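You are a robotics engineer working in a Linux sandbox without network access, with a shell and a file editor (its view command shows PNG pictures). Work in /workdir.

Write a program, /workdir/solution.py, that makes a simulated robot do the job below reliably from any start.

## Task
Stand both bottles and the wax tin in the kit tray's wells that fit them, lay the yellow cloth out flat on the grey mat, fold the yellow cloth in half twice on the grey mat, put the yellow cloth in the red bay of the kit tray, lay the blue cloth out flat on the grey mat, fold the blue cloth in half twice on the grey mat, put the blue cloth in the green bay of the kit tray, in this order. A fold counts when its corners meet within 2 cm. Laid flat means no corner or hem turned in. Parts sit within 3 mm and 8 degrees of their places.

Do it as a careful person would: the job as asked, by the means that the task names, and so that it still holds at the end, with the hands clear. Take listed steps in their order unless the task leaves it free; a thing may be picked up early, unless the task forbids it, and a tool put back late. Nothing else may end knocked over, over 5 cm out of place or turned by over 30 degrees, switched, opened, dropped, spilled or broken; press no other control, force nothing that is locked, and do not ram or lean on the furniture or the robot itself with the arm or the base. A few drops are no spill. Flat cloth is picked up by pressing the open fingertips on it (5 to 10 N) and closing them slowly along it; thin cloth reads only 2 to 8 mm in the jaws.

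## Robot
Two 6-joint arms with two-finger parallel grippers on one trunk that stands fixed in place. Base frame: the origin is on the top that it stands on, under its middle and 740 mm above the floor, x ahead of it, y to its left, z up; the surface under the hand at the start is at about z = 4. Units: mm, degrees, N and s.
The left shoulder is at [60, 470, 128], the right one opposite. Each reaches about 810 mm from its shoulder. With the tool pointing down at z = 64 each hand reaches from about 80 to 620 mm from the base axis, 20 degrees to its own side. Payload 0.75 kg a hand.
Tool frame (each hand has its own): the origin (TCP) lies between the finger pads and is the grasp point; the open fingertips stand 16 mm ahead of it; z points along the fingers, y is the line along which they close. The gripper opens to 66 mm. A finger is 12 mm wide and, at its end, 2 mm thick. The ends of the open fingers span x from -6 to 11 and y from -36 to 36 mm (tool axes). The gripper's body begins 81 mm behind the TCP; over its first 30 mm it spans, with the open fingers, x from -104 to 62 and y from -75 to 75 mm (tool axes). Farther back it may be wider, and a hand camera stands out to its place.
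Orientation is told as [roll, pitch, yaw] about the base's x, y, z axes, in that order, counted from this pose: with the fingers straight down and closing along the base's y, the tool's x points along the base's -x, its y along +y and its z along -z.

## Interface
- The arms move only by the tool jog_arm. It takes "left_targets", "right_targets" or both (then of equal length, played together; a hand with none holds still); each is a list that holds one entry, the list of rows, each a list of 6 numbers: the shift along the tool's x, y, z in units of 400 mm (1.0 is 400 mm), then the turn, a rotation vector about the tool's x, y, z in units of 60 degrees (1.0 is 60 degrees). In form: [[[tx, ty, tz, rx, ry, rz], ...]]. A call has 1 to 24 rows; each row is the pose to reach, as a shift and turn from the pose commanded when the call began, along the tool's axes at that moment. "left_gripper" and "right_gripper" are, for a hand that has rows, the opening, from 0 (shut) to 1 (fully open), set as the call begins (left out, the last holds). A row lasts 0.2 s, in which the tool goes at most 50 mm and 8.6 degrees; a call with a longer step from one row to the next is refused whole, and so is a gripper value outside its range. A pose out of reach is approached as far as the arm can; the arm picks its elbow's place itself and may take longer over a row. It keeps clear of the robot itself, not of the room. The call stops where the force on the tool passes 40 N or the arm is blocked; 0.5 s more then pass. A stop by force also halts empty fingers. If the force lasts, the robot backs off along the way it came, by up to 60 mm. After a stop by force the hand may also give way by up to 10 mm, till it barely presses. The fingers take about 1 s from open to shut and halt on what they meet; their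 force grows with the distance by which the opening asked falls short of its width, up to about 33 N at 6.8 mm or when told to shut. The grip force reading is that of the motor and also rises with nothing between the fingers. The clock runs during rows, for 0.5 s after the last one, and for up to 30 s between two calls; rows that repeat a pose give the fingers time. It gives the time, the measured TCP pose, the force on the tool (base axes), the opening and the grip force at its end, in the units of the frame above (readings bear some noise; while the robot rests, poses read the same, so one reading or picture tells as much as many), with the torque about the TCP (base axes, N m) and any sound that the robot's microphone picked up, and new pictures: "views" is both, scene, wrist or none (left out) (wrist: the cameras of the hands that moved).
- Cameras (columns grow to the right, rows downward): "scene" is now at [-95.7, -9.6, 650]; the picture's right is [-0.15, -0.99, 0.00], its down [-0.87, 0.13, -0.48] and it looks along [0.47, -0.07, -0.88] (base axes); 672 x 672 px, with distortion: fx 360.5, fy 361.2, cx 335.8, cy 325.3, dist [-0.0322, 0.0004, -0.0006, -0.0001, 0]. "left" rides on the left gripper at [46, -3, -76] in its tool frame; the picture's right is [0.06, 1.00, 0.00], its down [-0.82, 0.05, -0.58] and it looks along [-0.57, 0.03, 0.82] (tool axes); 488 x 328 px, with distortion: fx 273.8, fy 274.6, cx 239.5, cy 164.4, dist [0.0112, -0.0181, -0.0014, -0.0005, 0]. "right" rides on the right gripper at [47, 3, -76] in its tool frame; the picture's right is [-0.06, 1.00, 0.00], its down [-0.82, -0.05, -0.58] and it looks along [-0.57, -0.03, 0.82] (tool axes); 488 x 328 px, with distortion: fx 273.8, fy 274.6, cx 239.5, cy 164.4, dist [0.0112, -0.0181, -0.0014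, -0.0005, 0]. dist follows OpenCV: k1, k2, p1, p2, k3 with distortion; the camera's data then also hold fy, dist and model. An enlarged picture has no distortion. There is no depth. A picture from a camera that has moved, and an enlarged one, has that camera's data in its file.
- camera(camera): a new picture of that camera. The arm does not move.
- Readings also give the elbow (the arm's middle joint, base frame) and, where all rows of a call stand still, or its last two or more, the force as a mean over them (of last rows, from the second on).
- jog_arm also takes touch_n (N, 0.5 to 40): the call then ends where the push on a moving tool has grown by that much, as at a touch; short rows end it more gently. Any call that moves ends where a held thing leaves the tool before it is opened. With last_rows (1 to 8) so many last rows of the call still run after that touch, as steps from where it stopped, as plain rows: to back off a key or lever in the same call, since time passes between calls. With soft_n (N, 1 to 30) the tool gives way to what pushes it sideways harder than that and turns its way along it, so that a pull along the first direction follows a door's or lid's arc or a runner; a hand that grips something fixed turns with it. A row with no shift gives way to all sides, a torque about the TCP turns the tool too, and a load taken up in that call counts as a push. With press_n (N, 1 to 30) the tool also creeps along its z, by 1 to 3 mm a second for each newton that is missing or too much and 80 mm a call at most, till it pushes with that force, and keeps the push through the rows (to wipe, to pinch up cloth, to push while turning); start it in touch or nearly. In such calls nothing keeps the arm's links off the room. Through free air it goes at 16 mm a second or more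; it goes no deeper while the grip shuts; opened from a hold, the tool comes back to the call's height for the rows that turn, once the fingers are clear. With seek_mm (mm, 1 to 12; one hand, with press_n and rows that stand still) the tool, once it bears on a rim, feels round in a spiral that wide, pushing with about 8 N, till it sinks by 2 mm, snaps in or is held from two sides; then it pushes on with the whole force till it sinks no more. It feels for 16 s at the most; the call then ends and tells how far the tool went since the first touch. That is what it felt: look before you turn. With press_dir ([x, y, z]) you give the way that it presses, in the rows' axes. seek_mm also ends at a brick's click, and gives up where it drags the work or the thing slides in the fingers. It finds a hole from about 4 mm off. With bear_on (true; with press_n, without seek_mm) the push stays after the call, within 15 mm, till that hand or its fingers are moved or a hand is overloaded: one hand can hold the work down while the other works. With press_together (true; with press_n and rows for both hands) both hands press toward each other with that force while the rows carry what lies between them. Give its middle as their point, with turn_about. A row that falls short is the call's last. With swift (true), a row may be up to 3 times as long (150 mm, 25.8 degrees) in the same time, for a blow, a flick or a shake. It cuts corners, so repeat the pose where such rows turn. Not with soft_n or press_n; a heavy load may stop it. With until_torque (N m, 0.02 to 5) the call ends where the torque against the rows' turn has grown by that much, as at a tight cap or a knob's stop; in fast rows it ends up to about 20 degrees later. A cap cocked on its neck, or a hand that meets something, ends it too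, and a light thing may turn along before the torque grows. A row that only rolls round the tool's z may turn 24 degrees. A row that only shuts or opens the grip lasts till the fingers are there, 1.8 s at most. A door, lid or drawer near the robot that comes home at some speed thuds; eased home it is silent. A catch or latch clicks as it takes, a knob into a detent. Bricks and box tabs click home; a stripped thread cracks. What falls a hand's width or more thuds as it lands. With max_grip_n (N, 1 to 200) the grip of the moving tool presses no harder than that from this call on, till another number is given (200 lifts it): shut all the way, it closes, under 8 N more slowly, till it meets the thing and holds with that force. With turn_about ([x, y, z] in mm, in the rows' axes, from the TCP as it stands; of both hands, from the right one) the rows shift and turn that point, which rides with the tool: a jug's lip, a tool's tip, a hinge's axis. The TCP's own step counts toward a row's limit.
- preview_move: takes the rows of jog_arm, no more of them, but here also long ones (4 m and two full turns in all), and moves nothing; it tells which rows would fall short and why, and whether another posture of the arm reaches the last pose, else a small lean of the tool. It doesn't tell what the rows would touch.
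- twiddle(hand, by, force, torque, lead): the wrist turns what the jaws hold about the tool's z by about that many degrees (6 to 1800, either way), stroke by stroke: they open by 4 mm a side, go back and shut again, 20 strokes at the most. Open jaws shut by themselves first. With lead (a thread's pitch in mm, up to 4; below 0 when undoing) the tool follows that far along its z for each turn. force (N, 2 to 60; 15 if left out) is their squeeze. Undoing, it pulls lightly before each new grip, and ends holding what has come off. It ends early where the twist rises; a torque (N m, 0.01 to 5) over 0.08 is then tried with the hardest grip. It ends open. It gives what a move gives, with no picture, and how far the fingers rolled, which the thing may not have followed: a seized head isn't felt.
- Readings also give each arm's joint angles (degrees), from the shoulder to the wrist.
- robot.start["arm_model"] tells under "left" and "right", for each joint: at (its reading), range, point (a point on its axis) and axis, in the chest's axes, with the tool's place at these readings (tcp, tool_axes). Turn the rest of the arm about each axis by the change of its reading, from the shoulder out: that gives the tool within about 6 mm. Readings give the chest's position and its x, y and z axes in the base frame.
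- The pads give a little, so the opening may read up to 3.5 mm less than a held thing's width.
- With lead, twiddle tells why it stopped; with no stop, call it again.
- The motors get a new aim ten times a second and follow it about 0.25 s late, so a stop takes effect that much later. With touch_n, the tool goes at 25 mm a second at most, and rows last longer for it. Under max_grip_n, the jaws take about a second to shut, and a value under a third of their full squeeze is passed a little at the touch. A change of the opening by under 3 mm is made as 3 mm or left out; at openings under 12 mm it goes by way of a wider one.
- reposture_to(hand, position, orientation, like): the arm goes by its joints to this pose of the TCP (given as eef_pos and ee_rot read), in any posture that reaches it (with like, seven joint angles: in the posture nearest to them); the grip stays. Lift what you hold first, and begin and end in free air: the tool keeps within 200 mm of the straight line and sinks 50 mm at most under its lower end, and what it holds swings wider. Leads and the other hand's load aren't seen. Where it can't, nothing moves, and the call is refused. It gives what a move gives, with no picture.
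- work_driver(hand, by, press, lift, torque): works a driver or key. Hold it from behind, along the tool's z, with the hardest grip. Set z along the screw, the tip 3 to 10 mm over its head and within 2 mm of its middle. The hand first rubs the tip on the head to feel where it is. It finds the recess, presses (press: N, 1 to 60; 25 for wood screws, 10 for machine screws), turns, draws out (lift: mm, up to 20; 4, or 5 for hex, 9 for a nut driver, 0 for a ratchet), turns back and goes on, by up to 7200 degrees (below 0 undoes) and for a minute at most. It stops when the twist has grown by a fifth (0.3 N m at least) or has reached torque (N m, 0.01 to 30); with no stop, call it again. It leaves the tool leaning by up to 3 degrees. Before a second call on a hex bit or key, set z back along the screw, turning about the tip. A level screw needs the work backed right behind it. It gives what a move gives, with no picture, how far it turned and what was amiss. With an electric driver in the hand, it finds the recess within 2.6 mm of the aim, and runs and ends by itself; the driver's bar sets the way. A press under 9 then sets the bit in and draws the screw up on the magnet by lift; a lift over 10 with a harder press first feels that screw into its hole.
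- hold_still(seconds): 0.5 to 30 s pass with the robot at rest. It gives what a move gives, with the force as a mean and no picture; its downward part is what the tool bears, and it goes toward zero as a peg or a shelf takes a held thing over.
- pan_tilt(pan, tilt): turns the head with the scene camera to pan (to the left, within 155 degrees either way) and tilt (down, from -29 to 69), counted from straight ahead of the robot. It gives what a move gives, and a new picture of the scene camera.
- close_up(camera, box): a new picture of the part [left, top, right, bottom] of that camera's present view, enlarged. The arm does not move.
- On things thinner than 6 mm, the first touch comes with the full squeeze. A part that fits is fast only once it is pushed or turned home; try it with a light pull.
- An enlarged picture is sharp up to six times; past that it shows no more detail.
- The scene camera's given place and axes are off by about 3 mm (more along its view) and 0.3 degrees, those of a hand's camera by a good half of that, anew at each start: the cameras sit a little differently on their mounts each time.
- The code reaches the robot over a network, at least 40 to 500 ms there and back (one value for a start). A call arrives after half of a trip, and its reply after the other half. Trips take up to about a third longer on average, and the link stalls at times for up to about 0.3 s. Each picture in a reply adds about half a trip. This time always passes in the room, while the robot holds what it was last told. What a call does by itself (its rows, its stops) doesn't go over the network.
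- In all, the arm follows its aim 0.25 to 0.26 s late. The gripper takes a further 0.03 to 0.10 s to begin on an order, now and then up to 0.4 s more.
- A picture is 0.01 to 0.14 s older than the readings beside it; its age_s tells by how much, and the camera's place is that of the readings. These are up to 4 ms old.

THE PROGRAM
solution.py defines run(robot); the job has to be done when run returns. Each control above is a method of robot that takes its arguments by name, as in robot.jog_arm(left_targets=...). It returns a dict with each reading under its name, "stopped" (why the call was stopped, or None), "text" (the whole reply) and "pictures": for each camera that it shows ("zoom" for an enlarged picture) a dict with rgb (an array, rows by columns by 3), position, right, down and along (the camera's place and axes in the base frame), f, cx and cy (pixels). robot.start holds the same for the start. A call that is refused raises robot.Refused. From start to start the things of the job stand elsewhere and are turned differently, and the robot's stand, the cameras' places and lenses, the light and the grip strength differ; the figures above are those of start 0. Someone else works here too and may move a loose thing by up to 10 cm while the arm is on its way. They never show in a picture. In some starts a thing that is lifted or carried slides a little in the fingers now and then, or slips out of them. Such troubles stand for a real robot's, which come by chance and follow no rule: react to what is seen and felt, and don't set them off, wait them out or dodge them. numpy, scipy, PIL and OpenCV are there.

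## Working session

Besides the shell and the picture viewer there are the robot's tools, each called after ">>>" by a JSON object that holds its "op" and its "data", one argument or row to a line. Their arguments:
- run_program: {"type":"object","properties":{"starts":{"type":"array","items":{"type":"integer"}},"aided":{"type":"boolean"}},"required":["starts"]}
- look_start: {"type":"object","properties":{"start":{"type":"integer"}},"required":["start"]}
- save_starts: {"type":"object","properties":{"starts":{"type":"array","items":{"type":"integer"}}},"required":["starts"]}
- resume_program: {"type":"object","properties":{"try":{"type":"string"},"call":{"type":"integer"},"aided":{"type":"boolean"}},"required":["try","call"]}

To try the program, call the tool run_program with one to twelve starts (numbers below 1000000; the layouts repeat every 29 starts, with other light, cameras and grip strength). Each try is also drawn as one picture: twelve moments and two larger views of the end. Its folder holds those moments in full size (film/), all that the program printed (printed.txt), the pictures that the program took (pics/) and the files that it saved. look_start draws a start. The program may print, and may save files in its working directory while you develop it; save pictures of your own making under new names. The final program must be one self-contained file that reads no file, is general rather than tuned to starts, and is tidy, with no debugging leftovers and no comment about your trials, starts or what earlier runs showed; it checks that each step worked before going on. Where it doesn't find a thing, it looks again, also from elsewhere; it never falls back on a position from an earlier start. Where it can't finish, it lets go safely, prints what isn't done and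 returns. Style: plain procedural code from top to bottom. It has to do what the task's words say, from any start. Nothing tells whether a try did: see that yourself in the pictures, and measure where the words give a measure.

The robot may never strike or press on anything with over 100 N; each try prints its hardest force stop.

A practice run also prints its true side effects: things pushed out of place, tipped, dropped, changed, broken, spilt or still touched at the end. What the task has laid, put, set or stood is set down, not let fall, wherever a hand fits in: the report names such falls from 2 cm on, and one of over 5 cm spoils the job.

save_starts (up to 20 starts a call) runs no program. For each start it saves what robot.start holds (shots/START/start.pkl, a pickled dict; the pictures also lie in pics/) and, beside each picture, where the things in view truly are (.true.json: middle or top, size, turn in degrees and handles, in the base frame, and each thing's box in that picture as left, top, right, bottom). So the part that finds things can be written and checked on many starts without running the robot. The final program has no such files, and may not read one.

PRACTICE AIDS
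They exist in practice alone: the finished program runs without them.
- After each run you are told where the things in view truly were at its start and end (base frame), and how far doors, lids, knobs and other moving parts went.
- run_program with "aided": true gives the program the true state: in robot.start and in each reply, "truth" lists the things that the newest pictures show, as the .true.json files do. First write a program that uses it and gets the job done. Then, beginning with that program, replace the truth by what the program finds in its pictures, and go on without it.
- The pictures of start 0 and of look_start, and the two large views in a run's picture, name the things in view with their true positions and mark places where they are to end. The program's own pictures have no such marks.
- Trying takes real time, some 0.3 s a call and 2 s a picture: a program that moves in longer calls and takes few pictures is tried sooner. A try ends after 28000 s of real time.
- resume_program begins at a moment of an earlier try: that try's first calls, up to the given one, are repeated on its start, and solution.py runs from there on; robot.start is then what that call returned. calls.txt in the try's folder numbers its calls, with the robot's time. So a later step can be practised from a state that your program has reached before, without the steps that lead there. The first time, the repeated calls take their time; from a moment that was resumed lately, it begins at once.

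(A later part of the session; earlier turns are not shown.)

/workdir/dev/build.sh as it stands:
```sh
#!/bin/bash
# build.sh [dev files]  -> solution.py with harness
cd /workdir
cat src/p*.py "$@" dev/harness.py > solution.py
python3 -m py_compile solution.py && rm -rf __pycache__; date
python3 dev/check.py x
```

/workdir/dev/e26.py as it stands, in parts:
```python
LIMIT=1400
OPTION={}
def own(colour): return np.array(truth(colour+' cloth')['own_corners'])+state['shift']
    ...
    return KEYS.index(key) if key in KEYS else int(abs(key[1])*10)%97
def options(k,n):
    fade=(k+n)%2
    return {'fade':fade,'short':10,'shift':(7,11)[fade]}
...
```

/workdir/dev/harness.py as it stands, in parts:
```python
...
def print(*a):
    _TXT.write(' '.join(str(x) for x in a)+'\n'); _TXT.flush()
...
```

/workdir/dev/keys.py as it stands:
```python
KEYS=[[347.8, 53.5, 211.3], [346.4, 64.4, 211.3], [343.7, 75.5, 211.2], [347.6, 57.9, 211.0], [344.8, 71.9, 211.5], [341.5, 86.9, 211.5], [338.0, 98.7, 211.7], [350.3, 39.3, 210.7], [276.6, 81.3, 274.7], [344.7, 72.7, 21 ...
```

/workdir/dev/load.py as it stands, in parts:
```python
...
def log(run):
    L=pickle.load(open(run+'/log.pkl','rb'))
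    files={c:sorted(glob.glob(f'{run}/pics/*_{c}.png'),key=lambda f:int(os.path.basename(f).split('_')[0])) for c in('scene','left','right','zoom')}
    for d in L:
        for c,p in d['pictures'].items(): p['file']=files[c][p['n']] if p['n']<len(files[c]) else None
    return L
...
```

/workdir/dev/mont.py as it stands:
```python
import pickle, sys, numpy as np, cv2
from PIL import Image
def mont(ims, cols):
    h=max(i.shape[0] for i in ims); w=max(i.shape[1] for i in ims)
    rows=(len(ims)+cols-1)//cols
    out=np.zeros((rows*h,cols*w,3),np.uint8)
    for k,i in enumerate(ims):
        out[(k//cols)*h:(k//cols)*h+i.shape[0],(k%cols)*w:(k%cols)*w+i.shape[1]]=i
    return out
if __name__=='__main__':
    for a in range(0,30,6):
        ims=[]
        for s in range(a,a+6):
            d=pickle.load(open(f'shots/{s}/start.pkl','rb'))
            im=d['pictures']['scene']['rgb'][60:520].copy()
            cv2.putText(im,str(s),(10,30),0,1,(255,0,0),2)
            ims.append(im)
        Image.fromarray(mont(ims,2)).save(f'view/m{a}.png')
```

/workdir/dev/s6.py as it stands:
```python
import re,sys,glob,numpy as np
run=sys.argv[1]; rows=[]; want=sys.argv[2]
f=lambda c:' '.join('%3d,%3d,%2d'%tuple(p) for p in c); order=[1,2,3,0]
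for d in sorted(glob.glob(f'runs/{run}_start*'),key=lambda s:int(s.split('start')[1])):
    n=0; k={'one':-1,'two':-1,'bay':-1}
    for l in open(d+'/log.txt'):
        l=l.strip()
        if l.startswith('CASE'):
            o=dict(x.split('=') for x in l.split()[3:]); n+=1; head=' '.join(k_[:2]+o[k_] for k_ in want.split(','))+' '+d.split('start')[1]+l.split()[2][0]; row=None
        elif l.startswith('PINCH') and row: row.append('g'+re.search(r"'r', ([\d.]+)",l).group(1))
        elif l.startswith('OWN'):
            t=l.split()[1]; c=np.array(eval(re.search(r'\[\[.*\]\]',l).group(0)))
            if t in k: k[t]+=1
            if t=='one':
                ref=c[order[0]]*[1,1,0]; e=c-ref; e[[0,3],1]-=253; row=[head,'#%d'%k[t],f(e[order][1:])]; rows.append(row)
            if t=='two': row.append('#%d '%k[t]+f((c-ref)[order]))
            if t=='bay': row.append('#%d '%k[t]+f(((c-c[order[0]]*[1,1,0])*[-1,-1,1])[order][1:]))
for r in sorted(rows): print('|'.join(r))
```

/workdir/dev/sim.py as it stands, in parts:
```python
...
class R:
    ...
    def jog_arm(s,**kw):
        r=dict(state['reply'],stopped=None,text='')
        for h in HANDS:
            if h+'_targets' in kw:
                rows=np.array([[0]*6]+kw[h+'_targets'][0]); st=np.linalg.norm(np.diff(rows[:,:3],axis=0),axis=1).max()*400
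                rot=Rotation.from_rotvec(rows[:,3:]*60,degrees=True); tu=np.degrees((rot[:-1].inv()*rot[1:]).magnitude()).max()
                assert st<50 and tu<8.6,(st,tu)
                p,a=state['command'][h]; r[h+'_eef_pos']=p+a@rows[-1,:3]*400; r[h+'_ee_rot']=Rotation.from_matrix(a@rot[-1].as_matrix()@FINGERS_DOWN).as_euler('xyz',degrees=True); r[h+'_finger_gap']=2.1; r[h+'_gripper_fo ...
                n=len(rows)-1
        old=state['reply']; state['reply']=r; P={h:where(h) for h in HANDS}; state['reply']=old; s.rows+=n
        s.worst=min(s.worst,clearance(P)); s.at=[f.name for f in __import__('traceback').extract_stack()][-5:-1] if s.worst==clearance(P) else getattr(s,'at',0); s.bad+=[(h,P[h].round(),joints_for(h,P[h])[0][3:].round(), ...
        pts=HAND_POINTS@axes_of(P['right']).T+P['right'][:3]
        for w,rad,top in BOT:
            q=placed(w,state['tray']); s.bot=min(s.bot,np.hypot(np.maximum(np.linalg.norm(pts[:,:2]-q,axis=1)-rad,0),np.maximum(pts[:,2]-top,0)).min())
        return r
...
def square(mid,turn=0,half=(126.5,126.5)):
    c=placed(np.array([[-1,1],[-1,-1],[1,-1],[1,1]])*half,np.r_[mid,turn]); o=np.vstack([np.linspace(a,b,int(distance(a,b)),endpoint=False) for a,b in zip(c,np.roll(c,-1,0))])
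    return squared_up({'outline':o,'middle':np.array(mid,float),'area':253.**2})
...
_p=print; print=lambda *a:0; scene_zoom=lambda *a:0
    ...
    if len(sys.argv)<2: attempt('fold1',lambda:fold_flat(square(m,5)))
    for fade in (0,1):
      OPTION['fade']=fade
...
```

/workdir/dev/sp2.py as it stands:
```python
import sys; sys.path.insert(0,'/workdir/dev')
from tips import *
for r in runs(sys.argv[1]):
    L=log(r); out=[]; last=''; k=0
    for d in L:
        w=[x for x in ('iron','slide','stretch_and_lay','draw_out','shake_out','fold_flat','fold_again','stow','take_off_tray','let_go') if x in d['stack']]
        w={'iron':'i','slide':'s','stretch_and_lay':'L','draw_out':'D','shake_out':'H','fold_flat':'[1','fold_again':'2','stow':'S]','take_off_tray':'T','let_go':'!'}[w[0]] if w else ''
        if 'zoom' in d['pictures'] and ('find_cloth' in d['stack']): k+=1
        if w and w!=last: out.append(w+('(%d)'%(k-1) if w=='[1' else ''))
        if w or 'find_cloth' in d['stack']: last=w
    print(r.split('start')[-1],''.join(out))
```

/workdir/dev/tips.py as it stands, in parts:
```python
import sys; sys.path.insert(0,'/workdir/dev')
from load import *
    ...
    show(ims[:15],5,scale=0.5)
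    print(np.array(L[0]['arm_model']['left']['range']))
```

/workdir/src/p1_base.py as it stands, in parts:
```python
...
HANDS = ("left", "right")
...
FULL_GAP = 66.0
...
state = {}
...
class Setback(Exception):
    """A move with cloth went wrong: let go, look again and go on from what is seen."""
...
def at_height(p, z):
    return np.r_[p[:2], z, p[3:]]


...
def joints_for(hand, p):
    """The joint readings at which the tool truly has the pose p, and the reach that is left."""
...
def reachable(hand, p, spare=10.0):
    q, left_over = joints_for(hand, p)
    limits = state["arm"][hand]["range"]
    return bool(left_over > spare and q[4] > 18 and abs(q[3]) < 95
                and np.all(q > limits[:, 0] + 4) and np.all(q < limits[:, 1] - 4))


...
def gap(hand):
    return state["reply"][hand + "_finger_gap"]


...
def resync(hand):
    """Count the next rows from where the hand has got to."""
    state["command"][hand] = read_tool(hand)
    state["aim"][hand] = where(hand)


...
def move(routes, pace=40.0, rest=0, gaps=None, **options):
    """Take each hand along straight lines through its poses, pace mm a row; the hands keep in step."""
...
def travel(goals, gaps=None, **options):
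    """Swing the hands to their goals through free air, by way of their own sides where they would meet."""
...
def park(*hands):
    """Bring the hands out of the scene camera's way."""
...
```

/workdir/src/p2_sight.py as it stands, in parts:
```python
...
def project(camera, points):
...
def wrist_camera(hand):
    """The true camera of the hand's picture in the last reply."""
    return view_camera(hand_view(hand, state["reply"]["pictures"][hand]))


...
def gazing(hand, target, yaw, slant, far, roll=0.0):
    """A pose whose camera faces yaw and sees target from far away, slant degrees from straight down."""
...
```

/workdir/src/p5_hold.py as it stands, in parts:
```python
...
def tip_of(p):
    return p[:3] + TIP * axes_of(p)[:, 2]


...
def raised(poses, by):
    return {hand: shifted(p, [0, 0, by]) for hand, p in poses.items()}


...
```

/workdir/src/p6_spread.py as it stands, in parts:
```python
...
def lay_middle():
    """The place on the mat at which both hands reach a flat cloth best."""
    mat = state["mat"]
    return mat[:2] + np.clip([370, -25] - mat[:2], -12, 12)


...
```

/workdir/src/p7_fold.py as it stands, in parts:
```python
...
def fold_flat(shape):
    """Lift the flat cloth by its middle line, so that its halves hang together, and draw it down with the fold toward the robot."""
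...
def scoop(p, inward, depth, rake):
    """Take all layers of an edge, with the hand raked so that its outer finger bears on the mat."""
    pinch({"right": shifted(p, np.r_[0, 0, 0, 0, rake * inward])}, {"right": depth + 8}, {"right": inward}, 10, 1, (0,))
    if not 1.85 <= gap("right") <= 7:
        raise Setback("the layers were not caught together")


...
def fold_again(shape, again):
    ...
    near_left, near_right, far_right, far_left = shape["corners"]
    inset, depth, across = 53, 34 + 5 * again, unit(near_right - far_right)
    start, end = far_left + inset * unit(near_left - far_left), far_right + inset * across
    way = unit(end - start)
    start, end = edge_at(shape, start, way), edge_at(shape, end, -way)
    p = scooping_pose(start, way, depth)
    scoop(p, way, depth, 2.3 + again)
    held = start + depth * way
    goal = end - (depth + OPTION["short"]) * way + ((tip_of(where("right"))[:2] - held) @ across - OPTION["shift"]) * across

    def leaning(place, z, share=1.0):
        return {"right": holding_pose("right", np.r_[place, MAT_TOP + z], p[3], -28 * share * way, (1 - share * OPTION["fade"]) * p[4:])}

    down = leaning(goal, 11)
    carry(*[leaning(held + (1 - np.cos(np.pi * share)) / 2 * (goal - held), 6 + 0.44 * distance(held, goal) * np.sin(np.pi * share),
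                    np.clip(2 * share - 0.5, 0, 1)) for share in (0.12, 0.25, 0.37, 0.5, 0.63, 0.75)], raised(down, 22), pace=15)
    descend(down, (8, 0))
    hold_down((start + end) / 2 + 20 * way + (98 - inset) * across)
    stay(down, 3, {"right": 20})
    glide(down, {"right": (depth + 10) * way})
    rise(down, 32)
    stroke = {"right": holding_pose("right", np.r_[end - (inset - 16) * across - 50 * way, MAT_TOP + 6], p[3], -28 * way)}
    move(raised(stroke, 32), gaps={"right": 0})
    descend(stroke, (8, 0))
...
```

```bash
cd /workdir; for r in 026 027 028 029 030 031 032; do echo $r; cat runs/${r}_start*/log.txt | grep CASE | cut -d' ' -f7- | sort | uniq -c | sort -rn | head -6; done; ls dev; python3 dev/s6.py 032 hems 2>&1 | grep -v "^he0" | cut -c1-200
```

```text
026
      2 iron=6.5 drag=70 hover=12 surplus=24 bite=40
      2 iron=6.5 drag=40 hover=7 surplus=34 bite=30
      2 iron=6.5 drag=40 hover=7 surplus=24 bite=40
      2 iron=6.5 drag=40 hover=12 surplus=34 bite=30
      2 iron=4.5 drag=70 hover=7 surplus=34 bite=40
      2 iron=4.5 drag=70 hover=7 surplus=24 bite=30
027
      2 iron=5.5 way=L pleat=44 tilt=3.5 from=58 over=0 low=8 open=13 face=0 nose=22 free=lift in=6
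      1 iron=5.5 way=R pleat=44 tilt=5.5 from=58 over=0 low=8 open=34 face=0 nose=16 free=lift in=6
      1 iron=5.5 way=R pleat=44 tilt=5.5 from=58 over=0 low=11 open=34 face=12 nose=16 free=slide in=6
      1 iron=5.5 way=R pleat=44 tilt=3.5 from=58 over=0 low=8 open=13 face=0 nose=22 free=lift in=6
      1 iron=5.5 way=R pleat=44 tilt=3.5 from=58 over=0 low=11 open=34 face=12 nose=22 free=slide in=6
      1 iron=5.5 way=R pleat=36 tilt=5.5 from=58 over=0 low=8 open=34 face=0 nose=22 free=lift in=6
028
      2 iron=5.5 way=R pleat=36 tilt=5 from=58 over=-2 lanes=((46,8),(14,12)) height=6 carry=25 lead=0
      2 iron=5.5 way=R pleat=36 tilt=5 from=58 over=-2 lanes=((14,12),(46,8)) height=6 carry=25 lead=0
      2 iron=5.5 way=R pleat=36 tilt=5 from=46 over=-2 lanes=((46,8),(14,12)) height=9 carry=0 lead=0
      2 iron=5.5 way=R pleat=36 tilt=5 from=46 over=-2 lanes=((46,8),(14,12)) height=6 carry=0 lead=0
      2 iron=5.5 way=R pleat=36 tilt=5 from=46 over=-2 lanes=((14,12),(46,8)) height=6 carry=0 lead=0
      2 iron=5.5 way=R pleat=36 tilt=3.5 from=58 over=-2 lanes=((46,8),(14,12)) height=6 carry=0 lead=0
029
      2 iron=5.5 way=R pleat=36 tilt=5 from=48 over=-6 lanes=((14,12),(46,8)) height=6 bite=46 aside=0
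      2 iron=5.5 way=R pleat=36 tilt=3.5 from=48 over=-6 lanes=((14,12),(46,8)) height=6 bite=54 aside=0
      1 iron=5.5 way=R pleat=36 tilt=5 from=58 over=-6 lanes=((14,12),) height=6 bite=54 aside=20
      1 iron=5.5 way=R pleat=36 tilt=5 from=58 over=-6 lanes=((14,12),) height=6 bite=46 aside=20
      1 iron=5.5 way=R pleat=36 tilt=5 from=58 over=-6 lanes=((14,12),(46,8)) height=6 bite=46 aside=0
      1 iron=5.5 way=R pleat=36 tilt=5 from=58 over=-6 lanes=((14,12),(46,8)) height=6 bite=36 aside=0
030
      2 iron=5.5 way=R pleat=36 tilt=3.5 from=58 over=-6 lanes=((14,12),) height=6 bite=46 aside=20 depth=22 width=34 free=press
      2 iron=5.5 way=R pleat=36 tilt=3.5 from=58 over=-6 lanes=((14,12),) height=6 bite=46 aside=20 depth=20 width=44 free=press
      2 iron=5.5 way=R pleat=36 tilt=3.5 from=48 over=-6 lanes=((14,12),) height=6 bite=46 aside=20 depth=28 width=44 free=press
      1 iron=5.5 way=R pleat=36 tilt=3.5 from=58 over=-6 lanes=((14,12),) height=6 bite=46 aside=20 depth=28 width=44 free=press
      1 iron=5.5 way=R pleat=36 tilt=3.5 from=58 over=-6 lanes=((14,12),) height=6 bite=46 aside=20 depth=28 width=44 free=hover
      1 iron=5.5 way=R pleat=36 tilt=3.5 from=58 over=-6 lanes=((14,12),) height=6 bite=46 aside=20 depth=22 width=34 free=hover
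031
      8 
032
      4 hems=1 pleat=36 tilt=3.5 from=53 over=-5 lanes=((14,12),) height=6 bite=46 aside=32 rake=5 dig=2
      4 hems=1 pleat=36 tilt=3.5 from=53 over=-5 lanes=((14,12),) height=6 bite=46 aside=18 rake=5 dig=2
      4 hems=-1 pleat=36 tilt=3.5 from=53 over=-5 lanes=((14,12),) height=6 bite=36 aside=18 rake=5 dig=5
      3 hems=1 pleat=36 tilt=3.5 from=53 over=-5 lanes=((14,12),) height=6 bite=36 aside=18 rake=5 dig=2
      3 hems=-1 pleat=36 tilt=3.5 from=53 over=-5 lanes=((14,12),) height=6 bite=46 aside=32 rake=5 dig=5
      3 hems=-1 pleat=36 tilt=3.5 from=53 over=-5 lanes=((14,12),) height=6 bite=46 aside=18 rake=5 dig=5
a.py
bl.py
build.sh
cal.pkl
check.py
common.py
cz.py
e1.py
e10.py
e11.py
e12.py
e13.py
e14.py
e15.py
e16.py
e17.py
e18.py
e19.py
e2.py
e20.py
e21.py
e22.py
e23.py
e24.py
e25.py
e26.py
e3.py
e4.py
e5.py
e6.py
e7.py
e8.py
e9.py
ears.py
ed.py
edge.py
f.py
f1.py
f1b.py
f1c.py
f1d.py
f2.py
fe.py
fr.py
fs.py
g.sh
g2.py
gd.py
ge.py
geo.py
gf.py
gl.py
gs.py
hang.py
harness.py
hl.py
it.py
keys.py
kin0.py
lays.py
lib0.py
load.py
log1.py
m.py
mont.py
oc.py
pairs.py
pairs2.py
pin.py
pk.py
plot.py
pr.py
q.py
replay.py
resume.py
rf.py
rs.py
s.py
s2.py
s3.py
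s4.py
s5.py
s6.py
seq.sh
seq2.py
sh.py
shapes.pkl
sim.py
sim2.py
sim3.py
sp.py
sp2.py
sq.py
src_013
src_018
src_020
src_021
src_022
src_023
src_023b
src_024
src_025
src_026
src_027
src_028
src_029
src_030
src_031
src_032
st.py
sum.py
t1.py
t10.py
t11.py
t12.py
t13.py
t14.py
t15.py
t16.py
t17.py
t18.py
t19.py
t2.py
t3.py
t4.py
t5.py
t6.py
t7.py
t8.py
t9.py
tb.py
tc.py
tips.py
tr.py
tr12.py
tr12b.py
tr2.py
v1.py
v12.py
v12b.py
v12c.py
v2.py
v3.py
v4.py
w.py
wr.py
z.py
zs.py
zz.py
he-1 12y|#0|  1, -4, 8  -1, -3, 5   0, -8,18|g2.0|#0   2, -4, 6   2, -3, 5   5, -2,24  -2, -8, 8|g2.8|#0   2, 10,11  15,  6,17  12, 11, 6
he-1 13b|#1|  1,  7, 5   2,  6,13  -6, -7,18|g2.1|#1   0,  0, 7   2,  7, 5   1, -1, 7  -9,  4, 7|g7.0|#1 -43,-84, 6  32, -8,15  39,-17,13
he-1 14y|#0|-12,-11,14  -1,-26,10 -13,-11, 5|g8.7|g2.0|#0   2, -4, 6 -12,-12,12 -16, 26, 8 -20, 10,12|g4.9|#0  -6, 17,15  20,-46,16  18,-21,16
he-1 15b|#1|  6, -2,11  11,-27, 5   8, -9, 8|g2.2|#1  -1,  2, 6   3, -4, 7  -6,  7,22  -1, -4,17|g8.1|g2.9|#1  82,-102, 6 133,-33, 8 132,-30,12
he-1 16y|#0|  2,  4, 5   1,  6, 8   0, -1,10|g2.5|#0  -2,  5, 5   2,  7, 5  -1,-13, 9   2,-17,11|g7.8|g2.8|#0  32,-12, 6 171, 99, 6 106, 90, 6
he-1 17b|#1| -1,  1, 6   3,  4, 5   2, -5, 5|g2.1|#1  -3, -4,11  -1,  1, 6   5, -4,21   4, -4,17|g2.3|#1 -79,-14, 6  19,  7,19  -5, 12,13
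he-1 18y|#0| -2, -9,14   9,-16,20  -3,-13,30|g2.4|#0   1, -5, 6   2,-13, 9  25,-13,22  12,-31, 9|g2.7
he-1 20y|#0|  3,  3, 5   3,  4,10   4,  0,20|g2.1|#0   0,  2, 5   3,  6, 5   2,-12, 9  15,-20, 5|g4.2|#0 -44,-85, 6  16, -9,18  14, 11, 6
he-1 22y|#0|  4, -8, 5   1,-10, 5  -2,-10,26|g9.0|g1.8|g2.2|#0   1, -2,14   4, -8, 5  -4, 22,19  -8, 13, 5|g2.5
he-1 23b|#1|  1, -4, 5   2, -4,11   2,  1,14|g2.7|#1  -2,  3, 6   0, -3, 5  -8, -6,12  -2,-18, 8|g2.7|#1 -47,-27,10  19, 19,17  14, 25,17
he1 13y|#0| -5, 12,20  -4,  7,15  -8, -1,14|g2.0|#0   1,  4, 5  -3, 21,20 -31,-19, 9 -30, 17,14|g2.9|#0  58, 57,15  27,  6,12  37, 55,10
he1 15b|#2|  1, -7,15   0,-19,17   1,  0, 9|g2.0|#2   1, -1, 5   1, -6,10 -11,  8, 8 -11, -7,15|g3.8|#2   4, -8, 6  -5, -6,12  -3,-21,20
he1 15y|#0| -1,  5, 7   3,  5, 8   2,  1, 8|g2.4|#0   0,  0, 5   0,  5, 6 -19,-12,18 -24, -1,16|g3.8|#0   5,  4,12  -4,-20,19  -4,-14,20
he1 16b|#1| -6,  7,18 -10, -1,17  -5, -1, 7|g2.5|#1   0,  1, 5  -3,  8,15 -19, -5,10 -18,  1,14|g2.8|#1   2,  9,20 -18,-13, 6 -21, -8,14
he1 17y|#0|  0,  6,22   3,  0,11   2,  2,11|g2.1|#0   2,  6, 5   1, 11,18 -16, -9,18 -22, -4,22|g2.7|#0  -6, -7,20 -18,-28,19 -33,-23,20
he1 19y|#0|-16,  7,33  -1, -3,12  -1,  0, 5|g6.8|#0   0, -2, 5  -3, -7,11 -14, -3,21 -10,  2,26|g2.9|#0  -1,-13,11  -4, -8,23  -6,  8,28
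he1 20b|#1| -5, -4,16  -4,-10, 9  -5,  2, 5|g3.1|#1   1,  3, 6  -7, -4,17 -22, -3, 8 -24, -2,19|g2.8|#1  -3,-16,15  -9,-17,13 -16,-16,23
he1 21b|#1| -4,  9,11  -2, -4,21  -1, -6,18|g2.3|#1   0,  2,10  -2, 17,14 -33,-32,11 -42, 66,22
he1 21y|#0|  1,  2, 6  -1, -3,12   4, -1, 5|g1.7|g3.4|#0  -3,  2, 5  -3,  4, 6 -16, -6,13 -18,  0,24|g4.4|#0   0,  1,10  -7,-15,15 -12,-13,26
he1 23y|#0| -1,  5,18  -2, -1,15   1,  3, 5|g2.4|#0   1,  5, 5  -5, -1, 9 -17,-11, 6 -28,  6,26|g3.2|#0   0,-13,16  -4,-22,14 -14,-12,28
```

```bash
cd /workdir; grep -n -B7 -A1 "SETBACK out of reach" runs/033_start36/log.txt | cut -c1-260 | head -30; grep -n -B4 "SETBACK out of reach" runs/033_start63/log.txt | cut -c1-260; grep -h -B3 -A1 "SETBACK stopped" runs/033_start*/log.txt | cut -c1-230; python3 dev/sp2.py 033
```

```text
387-#369 pinch>touch_down>press>stay  t=606.1 w=2 |l n2 [350.2  49.1  21.3  94.3   0.1  -0. ] F[-4.4, 6.9, 11.3] g36.1/0.2 |r n2 [ 368.5 -178.8   21.6  -85.9   -0.1    0.1] F[0.1, -0.7, 15.0] g35.3/0.1
388-#370 fold_flat><lambda>>_pinch>pinch  t=607.5 w=4 |l n3 [351.4  46.8  21.2  93.9   0.4  -0.6] F[-2.9, 5.2, 12.1] g2.1/6.5 |r n3 [ 371.1 -178.1   21.5  -85.8    0.4    0.5] F[-1.6, -1.3, 10.1] g2.1/9.0
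389-#371 _pinch>pinch>wait_for_jaws>stay  t=608.3 w=2 |l n1 [351.4  46.8  21.2  93.9   0.4  -0.6] F[-5.0, 8.2, 12.5] g2.1/7.1 |r n1 [ 371.1 -178.1   21.5  -85.8    0.4    0.5] F[-2.7, -3.8, 9.3] g2.1/8.9
390-   PINCH [('l', 2.1), ('r', 2.1)]
391-#372 _fold_flat>fold_flat>carry>move  t=610.1 w=5 |l n5 [343.8  52.8  64.   94.2  -1.7   2.5] F[-0.3, -0.5, -6.5] g2.1/6.1 |r n5 [ 364.7 -177.4   71.3  -85.6   -2.1   -1.9] F[5.1, 5.6, -4.6] g2.1/8.5
392-#373 _fold_flat>fold_flat>carry>move  t=613.9 w=10 |l n15 [410.3  45.2 186.7  89.6   0.9  -1.1] F[-13.9, 17.7, -8.8] g2.1/6.6 |r n15 [ 408.2 -184.4  181.6  -90.6    0.8    0.9] F[-2.7, -2.5, 0.4] g2.1/9.5
393-#374 _fold_flat>fold_flat>carry>move  t=618.1 w=13 |l n19 [231.8  42.8  38.4  77.6  17.7   0.6] F[3.3, -13.2, -3.1] g2.1/6.5 |r n19 [ 239.1 -186.2   43.7  -80.2   23.2    2. ] F[3.5, 9.3, -2.7] g2.1/9.3
394:   SETBACK out of reach
395-#375 <lambda>>_let_go>let_go>stay  t=619.8 w=4 |l n3 [231.5  43.1  38.1  77.6  17.7   0.6] F[2.2, -5.9, -3.5] g30.2/0.1 |r n3 [ 239.1 -186.2   43.8  -80.1   23.3    2.1] F[2.8, 5.2, -3.5] g30.2/0.1
--
514-#484 pinch>touch_down>press>stay  t=797.5 w=2 |l n2 [357.   73.3  21.4  87.5   0.    0.4] F[0.5, -2.7, 12.5] g36.1/0.1 |r n2 [ 347.7 -152.4   21.4  -92.2   -0.     0.1] F[-6.3, -8.2, 14.1] g35.7/0.3
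515-#485 fold_flat><lambda>>_pinch>pinch  t=798.7 w=3 |l n3 [359.1  70.7  21.5  87.4   0.6  -0.5] F[0.1, -0.3, 10.5] g2.5/5.9 |r n3 [ 349.1 -150.8   21.3  -92.2    0.3    0.4] F[-0.4, -1.7, 13.7] g2.1/10.2
516-#486 _pinch>pinch>wait_for_jaws>stay  t=799.5 w=2 |l n1 [359.1  70.7  21.5  87.4   0.6  -0.5] F[0.2, -2.3, 10.9] g2.5/6.4 |r n1 [ 349.1 -150.7   21.3  -92.2    0.3    0.4] F[-1.2, -2.3, 14.0] g2.1/9.8
517-   PINCH [('l', 2.5), ('r', 2.1)]
518-#487 _fold_flat>fold_flat>carry>move  t=801.2 w=4 |l n5 [352.9  76.1  65.6  87.2  -1.8   2.5] F[-0.6, -1.1, -6.7] g2.1/5.5 |r n5 [ 342.  -155.2   70.1  -92.4   -1.7   -1.5] F[1.2, 1.8, -6.3] g2.1/10.0
519-#488 _fold_flat>fold_flat>carry>move  t=804.8 w=9 |l n15 [409.3  45.2 185.6  90.4   2.4  -3.2] F[-12.4, 17.3, -7.5] g2.1/5.9 |r n15 [ 410.8 -184.1  181.6  -90.1    0.7    0.8] F[-8.9, -6.6, -3.8] g2.1/9.7
520-#489 _fold_flat>fold_flat>carry>move  t=809.1 w=11 |l n19 [235.2  43.7  38.4  79.5  18.1   0.9] F[1.8, -12.3, -2.5] g2.1/5.4 |r n19 [ 235.2 -185.7   44.   -78.3   23.6    2.3] F[2.0, 7.7, -2.4] g2.1/9.8
521:   SETBACK out of reach
522-#490 <lambda>>_let_go>let_go>stay  t=810.8 w=4 |l n3 [234.6  44.   37.8  79.1  18.1   0.5] F[2.0, -9.9, -3.6] g30.2/0.0 |r n3 [ 235.5 -186.    44.   -78.    23.7    2.6] F[2.6, 8.0, -1.8] g30.0/0.1
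634-   PINCH [('l', 2.2), ('r', 1.8)]
635-#591 _fold_flat>fold_flat>carry>move  t=921.6 w=3 |l n5 [309.1  91.   66.4  86.8  -1.7   2.2] F[0.1, -0.6, -5.6] g2.2/9.9 |r n5 [ 311.4 -138.5   70.4  -92.6   -1.3   -1.8] F[-1.0, 1.0, -6.7] g1.8/9.6
636-#592 _fold_flat>fold_flat>carry>move  t=925.6 w=9 |l n17 [409.5  76.1 185.5  85.5   1.1  -0.8] F[-12.2, 15.8, -7.6] g2.2/10.1 |r n17 [ 411.5 -148.4  181.7  -95.     0.3    0.8] F[-11.4, -9.2, -5.6] g1.8/9.5
637-#593 _fold_flat>fold_flat>carry>move  t=929.9 w=10 |l n19 [230.7  75.7  39.8  73.9  22.5   0.4] F[2.5, -11.3, -2.8] g2.2/9.7 |r n19 [ 239.  -147.7   43.4  -84.1   23.2    2. ] F[3.3, 9.4, -1.2] g1.8/9.2
638:   SETBACK out of reach
#121 _pinch>pinch>wait_for_jaws>stay  t=187.2 w=2 |l n1 [274.7 313.1  18.5 -19.8  -0.   -1.2] F[-5.4, 6.4, 11.9] g1.8/30.4 |r n1 [263.1 158.8  19.6  20.1  29.8  12.4] F[-2.4, -16.8, 4.8] g1.8/33.1
   PINCH [('l', 1.8), ('r', 1.8)]
#122 spread>stretch_and_lay>carry>move  t=188.6 w=4 |l n24 [270.  310.7  40.6 -20.2  -1.3  -0.4] F[0.3, -1.5, 3.7] g1.5/30.8 |r n24 [262.1 156.4  27.5  19.4  21.4  17. ] F[-3.4, -17.4, 1.0] g1.8/33.3 STOP stopped in row 3 (right h
   SETBACK stopped in row 3 (right hand): the force on the tool passed its limit at 40 N (the readings are from after the stop); the commanded pose is now the measured one
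#123 <lambda>>_let_go>let_go>stay  t=190.2 w=4 |l n3 [269.2 311.7  38.8 -20.2  -1.3  -0.3] F[1.5, -1.1, 2.6] g29.7/0.1 |r n3 [263.4 156.4  27.1  19.5  21.6  16.9] F[-0.9, -3.7, 1.4] g29.7/0.0
--
#751 _pinch>pinch>wait_for_jaws>stay  t=1267.6 w=2 |l n1 [384.7  93.9  20.9  89.4   0.2  -0.2] F[3.4, -3.5, 15.0] g6.8/4.1 |r n1 [ 378.6 -129.1   21.8  -90.7    0.3    0.3] F[-6.7, -5.4, 12.7] g0.8/3.7
   PINCH [('l', 6.8), ('r', 0.8)]
#752 _fold_flat>fold_flat>carry>move  t=1269.6 w=4 |l n5 [380.8  98.4  52.9  88.8  -1.9   2.1] F[2.1, -1.7, 0.6] g1.7/27.7 |r n5 [ 371.  -137.9   55.7  -91.    -1.7   -2. ] F[-2.6, -1.3, -0.2] g0.0/0.1 STOP stopped in row 5 (right
   SETBACK stopped in row 5 (right hand): the held thing left the tool; the commanded pose is now the measured one
#753 <lambda>>_let_go>let_go>stay  t=1271.5 w=2 |l n3 [381.1  98.1  52.7  88.8  -1.8   2. ] F[5.0, -6.5, 2.3] g29.6/0.0 |r n3 [ 371.  -137.9   55.7  -91.    -1.7   -2. ] F[-1.3, -2.5, -0.3] g30.0/0.1
--
#150 _pinch>pinch>wait_for_jaws>stay  t=230.6 w=2 |r n1 [227.4  52.1  20.1  91.1   4.7   1.9] F[-4.2, -7.0, 12.5] g8.2/8.5
   PINCH [('l', 1.7), ('r', 8.2)]
#151 spread>stretch_and_lay>carry>move  t=232.4 w=6 |l n24 [ 367.2  179.2   98.9 -190.4   -8.2   -4.8] F[2.5, -1.6, 3.1] g1.7/23.7 |r n24 [237.1  41.4  95.5  87.6   5.8   4. ] F[-4.6, -14.3, -1.8] g0.0/18.4 STOP stopped in row 4 (
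   SETBACK stopped in row 4 (right hand): the held thing left the tool; the commanded pose is now the measured one
#152 <lambda>>_let_go>let_go>move  t=233.4 w=2 |l n2 [ 367.5  180.    58.1 -190.4   -7.8   -4.8] F[2.2, -0.7, 3.4] g1.7/23.9
--
#389 _pinch>pinch>wait_for_jaws>stay  t=631.4 w=3 |r n1 [ 353.3 -134.5   23.1   46.8    0.     0. ] F[-2.8, -7.6, 7.8] g3.6/3.0
   PINCH [('r', 3.6)]
#390 shake_out>trail>carry>move  t=633.2 w=4 |r n24 [ 332.6 -122.1   88.8   53.8   -0.8   -0.2] F[-3.4, -5.0, -1.1] g0.0/18.9 STOP stopped in row 4 (right hand): the held thing left the tool; the commanded pose is now the measured
   SETBACK stopped in row 4 (right hand): the held thing left the tool; the commanded pose is now the measured one
#391 <lambda>>_let_go>let_go>stay  t=635.1 w=1 |l n3 [243.4 438.1 266.6 -10.5  -0.7   1.1] F[-0.1, 0.8, -0.6] g30.6/0.1 |r n3 [ 332.6 -122.1   88.8   53.8   -0.8   -0.2] F[1.9, 1.0, -0.3] g30.0/0.0
36 LLLiiLLi[1(8)!HLii[1(13)!HLLii[1(19)2S]DLLii!
37 DLii[1(4)2!HLiiLii[1(12)2S]!HLLiiLii[1(21)2S]!
38 Li[1(2)2!HDLi[1(7)2S]!TLLii[1(14)2S]!HLLiiL!
39 DLi[1(3)2S]!TLLi[1(9)2S]!TDLHLLii!
40 DLLi[1(4)2S]!TLLLi[1(11)2S]DLii[1(16)2S]!TLDDHD!
58 L!LLi[1(4)2S]DLLi[1(9)2S]!S]!TLLLi[1(16)2!HLLi[1(21)2S]!
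59 DLLiii[1(6)2S]!TLLLii[1(14)2S]!HLLii[1(20)2!HL!
60 DLLii[1(5)2!HLLiiiLii[1(15)2!2S]!HLLii[1(21)!Lii[1(25)2S]!
61 DLLiiLiii[1(9)2!HLiiLiii[1(18)2S]!TLLi!
62 DLLi[1(4)2!HDLHLLLLiiiLii[1(19)2!2S]!
63 LLii[1(4)2S]!TLLLiiiLii[1(16)!HLLLLHLL!DLH!
64 DL!DHDDLi[1(8)2!H!DDHLLLHLLLiiLii[1(25)2!HL!
```

```bash
cd /workdir; python3 - <<'E'
import sys; sys.path.insert(0,'/workdir/dev')
from tips import *
for r,i in (('runs/033_start36',374),('runs/033_start36',489),('runs/033_start63',593)):
    L=log(r); d=L[i]; print(d['text'][:420].replace('\n',' | ')); print([d[h+'_joint angles'] for h in HANDS]); print([L[i-1][h+'_joint angles'] for h in HANDS])
print(np.array(L[0]['arm_model']['left']['range']))
E
cat dev/load.py
```

```text
[[77.9, 24.4, 0.0, 95.7, -22.8, 57.1, 165.3], [70.9, 1.1, 0.0, 130.3, -27.4, 42.1, 175.3]]
[[52.1, 41.5, 0.0, 34.9, -2.1, 101.1, 140.7], [38.8, 15.5, 0.0, 78.0, 4.7, 83.7, 131.3]]

[[77.6, 24.5, 0.0, 95.6, -23.3, 57.2, 167.1], [71.8, 0.8, 0.0, 130.7, -28.0, 42.0, 174.8]]
[[52.2, 37.4, 0.0, 42.5, -2.0, 94.9, 141.5], [38.6, 16.0, 0.0, 77.3, 4.7, 84.0, 130.7]]

[[77.9, 20.4, 0.0, 103.2, -30.9, 54.9, 163.6], [72.0, 7.1, 0.0, 122.6, -29.5, 44.2, 175.1]]
[[50.0, 37.8, 0.0, 41.8, -4.1, 99.4, 131.9], [41.7, 22.9, 0.0, 67.3, 1.6, 88.2, 135.1]]
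[[-175.  175.]
 [-104.   70.]
 [   0.    0.]
 [   2.  178.]
 [-175.  175.]
 [-105.  126.]
 [-175.  175.]]
import pickle,glob,os,sys,numpy as np,cv2
np.set_printoptions(linewidth=200,suppress=True,precision=2)
def src(*names):
    return ''.join(open(f).read() for f in sorted(glob.glob('/workdir/src/p*.py')) if not names or os.path.basename(f)[:2] in names)
from mont import mont
def show(ims,cols,name='a',scale=1):
    im=mont(ims,cols)
    if scale!=1: im=cv2.resize(im,None,fx=scale,fy=scale,interpolation=cv2.INTER_AREA)
    cv2.imwrite(f'/workdir/view/{name}.png',im[...,::-1])
def runs(n=None):
    al=sorted(glob.glob('/workdir/runs/*_*')); n=n or al[-1].split('/')[-1].split('_')[0]
    return sorted([r for r in al if r.split('/')[-1].split('_')[0]=='%03d'%int(n)],key=lambda r:int(''.join(c for c in r.split('_')[-1] if c.isdigit()) or 0))
def log(run):
    L=pickle.load(open(run+'/log.pkl','rb'))
    files={c:sorted(glob.glob(f'{run}/pics/*_{c}.png'),key=lambda f:int(os.path.basename(f).split('_')[0])) for c in('scene','left','right','zoom')}
    for d in L:
        for c,p in d['pictures'].items(): p['file']=files[c][p['n']] if p['n']<len(files[c]) else None
    return L
def pic(d,c=None):
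    p=d['pictures'][c] if c else next(iter(d['pictures'].values()))
    return dict(p,rgb=cv2.imread(p['file'])[...,::-1].copy())
def label(im,t):
    im=np.ascontiguousarray(im).copy(); cv2.putText(im,str(t),(4,16),0,0.55,(0,0,0),3); cv2.putText(im,str(t),(4,16),0,0.55,(0,255,0),1); return im
```

```bash
cd /workdir; cp -r src dev/src_033; python3 - <<'E'
import sys; sys.path.insert(0,'/workdir/dev')
from ed import sub
import re
def rep(f,a,b):
    s=open(f).read(); assert s.count(a)==1,(f,a,s.count(a)); open(f,'w').write(s.replace(a,b))
rep('src/p1_base.py','q[4] > 18 and abs(q[3]) < 95\n','q[4] > 18 and abs(q[3]) < 95 and abs(q[5]) < 165\n')
rep('src/p7_fold.py','if not 1.85 <= gap("right") <= 7:','if gap("right") < 1.85:')
rep('src/p7_fold.py','@ across - OPTION["shift"]) * across','@ across - 6) * across')
rep('src/p7_fold.py','(1 - share * OPTION["fade"]) * p[4:])','p[4:])')
rep('src/p7_fold.py','down = leaning(goal, 11)','down = leaning(goal, 14)')
rep('src/p7_fold.py','raised(down, 22), pace=15','raised(down, 19), pace=15')
s=open('dev/e26.py').read()
s=s[:s.index('def options')]+'''def options(k,n): return {'short':(15,20)[(k+n)%2]}
def peek(tag,corner,yaw,slant):
    ways=[p for p in (gazing('right',np.r_[corner,10],yaw+dy,slant+ds,far) for far in (190,215) for ds in (0,-8,-16) for dy in (0,-15,15)) if reachable('right',p,15) and tip_of(p)[2]>45]
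    if not ways: print('   NOPEEK'); return
    travel({'right':at_height(ways[0],max(ways[0][2],110))},{'right':FULL_GAP}); resync('right'); move({'right':ways[0]},rest=1,views='wrist')
    cam=wrist_camera('right'); px=project(cam,np.r_[corner,10]); x,y=np.clip(px-[122,100],0,[487-244,327-164]).astype(int)
    state['robot'].close_up(camera='right',box=[int(x),int(y),int(x)+244,int(y)+164]); print('   PEEK',tag); park('right')
def worst():
    c=own(state['colour'])[:,:2]; return np.linalg.norm(c[:,None]-c,axis=2).max()
@wrapped
def _see_folded(g,colour,folds,leeway):
    shape=g(colour,folds,leeway*(1.5 if folds==2 else 1))
    if folds==2:
        bad=worst()>32
        if state.get('peeked')!=state['n']: state['peeked']=state['n']; peek('two',shape['corners'][2],135,38)
        if bad: raise Setback('not even')
    return shape
@wrapped
def _lies_in_bay(g,colour,felt,leeway):
    g(colour,felt,leeway)
    return colour=='yellow' and worst()<45
'''
open('dev/e27.py','w').write(s.replace('LIMIT=1400','LIMIT=1350'))
E
sed -i 's/for fade in (0,1):/for fade in (0,):/' dev/sim.py; python3 dev/sim.py | cut -c1-200 | grep -v "^iron\|^shake\|^back"; python3 - <<'E'
import sys; sys.path.insert(0,'/workdir/dev')
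from sim import *
import sim
for mat in ((395,-10),(345,-60),(295,-10)):
    state['mat']=np.r_[mat,0.]; state['tray']=np.r_[np.add(mat,[10,-320]),0.]
    for h in HANDS: resync(h)
    f=sim.set_down; sim.set_down=lambda poses,*a:sim._p({h:(p.round(),joints_for(h,p)[0].round()) for h,p in poses.items()})
    sim.fold_flat(square(lay_middle(),0)); sim.set_down=f
E
```

```text
[395. -10.   0.]
fold1 clear 60 bottles 146 rows 104 cpu 0.7 [('left', array([234.,  81.,  30.,  78.,  17.,  -0.]), array([-23.,  51., 166.]), 189), ('left', array([225.,  83.,  28.,  77.,  18.,   0.]), array([-23.,  
fold2 clear 13 bottles 119 rows 136 cpu 0.6 [('right', array([ 327., -161.,   32.,    2.,   19.,   20.]), array([ 1., 18., 44.]), 280)] 
stow clear 418 bottles 74 rows 127 cpu 0.3 [] 
stow clear 418 bottles 68 rows 126 cpu 0.3 [] 
[345. -60.   0.]
fold1 clear 60 bottles 153 rows 101 cpu 0.5 [('left', array([194.,  49.,  29.,  78.,  13.,   0.]), array([-16.,  56., 166.]), 163)] 
fold2 clear 18 bottles 126 rows 137 cpu 0.5 [] 
stow clear 458 bottles 74 rows 127 cpu 0.3 [] 
stow clear 458 bottles 68 rows 126 cpu 0.3 [] 
[395. -60.   0.]
fold1 clear 60 bottles 160 rows 104 cpu 0.4 [('left', array([234.,  47.,  30.,  78.,  17.,   0.]), array([-22.,  55., 166.]), 157), ('left', array([225.,  49.,  28.,  78.,  17.,  -0.]), array([-22.,  
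fold2 clear 18 bottles 128 rows 133 cpu 0.4 [] 
stow clear 458 bottles 74 rows 127 cpu 0.4 [] 
stow clear 458 bottles 68 rows 126 cpu 0.3 [] 
[345. -10.   0.]
fold1 clear 60 bottles 139 rows 102 cpu 0.5 [('left', array([194.,  83.,  29.,  78.,  13.,   0.]), array([-16.,  52., 166.]), 196)] 
fold2 clear 20 bottles 116 rows 133 cpu 0.6 [] 
stow clear 418 bottles 74 rows 127 cpu 0.4 [] 
stow clear 418 bottles 68 rows 126 cpu 0.4 [] 
[295. -10.   0.]
fold1 clear 60 bottles 128 rows 105 cpu 0.4 [('left', array([194.,  83.,  29.,  78.,  13.,   0.]), array([-16.,  52., 166.]), 196)] 
fold2 clear 20 bottles 114 rows 133 cpu 0.4 [] 
stow clear 418 bottles 74 rows 126 cpu 0.3 [] 
stow clear 418 bottles 68 rows 126 cpu 0.3 [] Traceback (most recent call last):
  File "<stdin>", line 8, in <module>
  File "<string>", line 1630, in fold_flat
  File "<string>", line 1249, in pinch
  File "<string>", line 297, in travel
  File "<string>", line 227, in follow
  File "/workdir/dev/sim.py", line 21, in jog_arm
    s.worst=min(s.worst,clearance(P)); s.at=[f.name for f in __import__('traceback').extract_stack()][-5:-1] if s.worst==clearance(P) else getattr(s,'at',0); s.bad+=[(h,P[h].round(),joints_for(h,P[h])[0][3:].round(),round(joints_for(h,P[h])[1])) for h in HANDS if not reachable(h,P[h],0)]
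                ^^^^^^^
AttributeError: 'R' object has no attribute 'worst'
```

```bash
cd /workdir; dev/build.sh dev/keys.py dev/e27.py
```

```text
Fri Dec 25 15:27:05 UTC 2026
undefined: set()
unused: ['_survey', '_find_cloth', '_spread', '_fold_flat', '_fold_again', '_stow', '_pinch', '_neat', '_let_go', '_off_wells', '_run', '_see_folded', '_lies_in_bay', 'tell'] []
```

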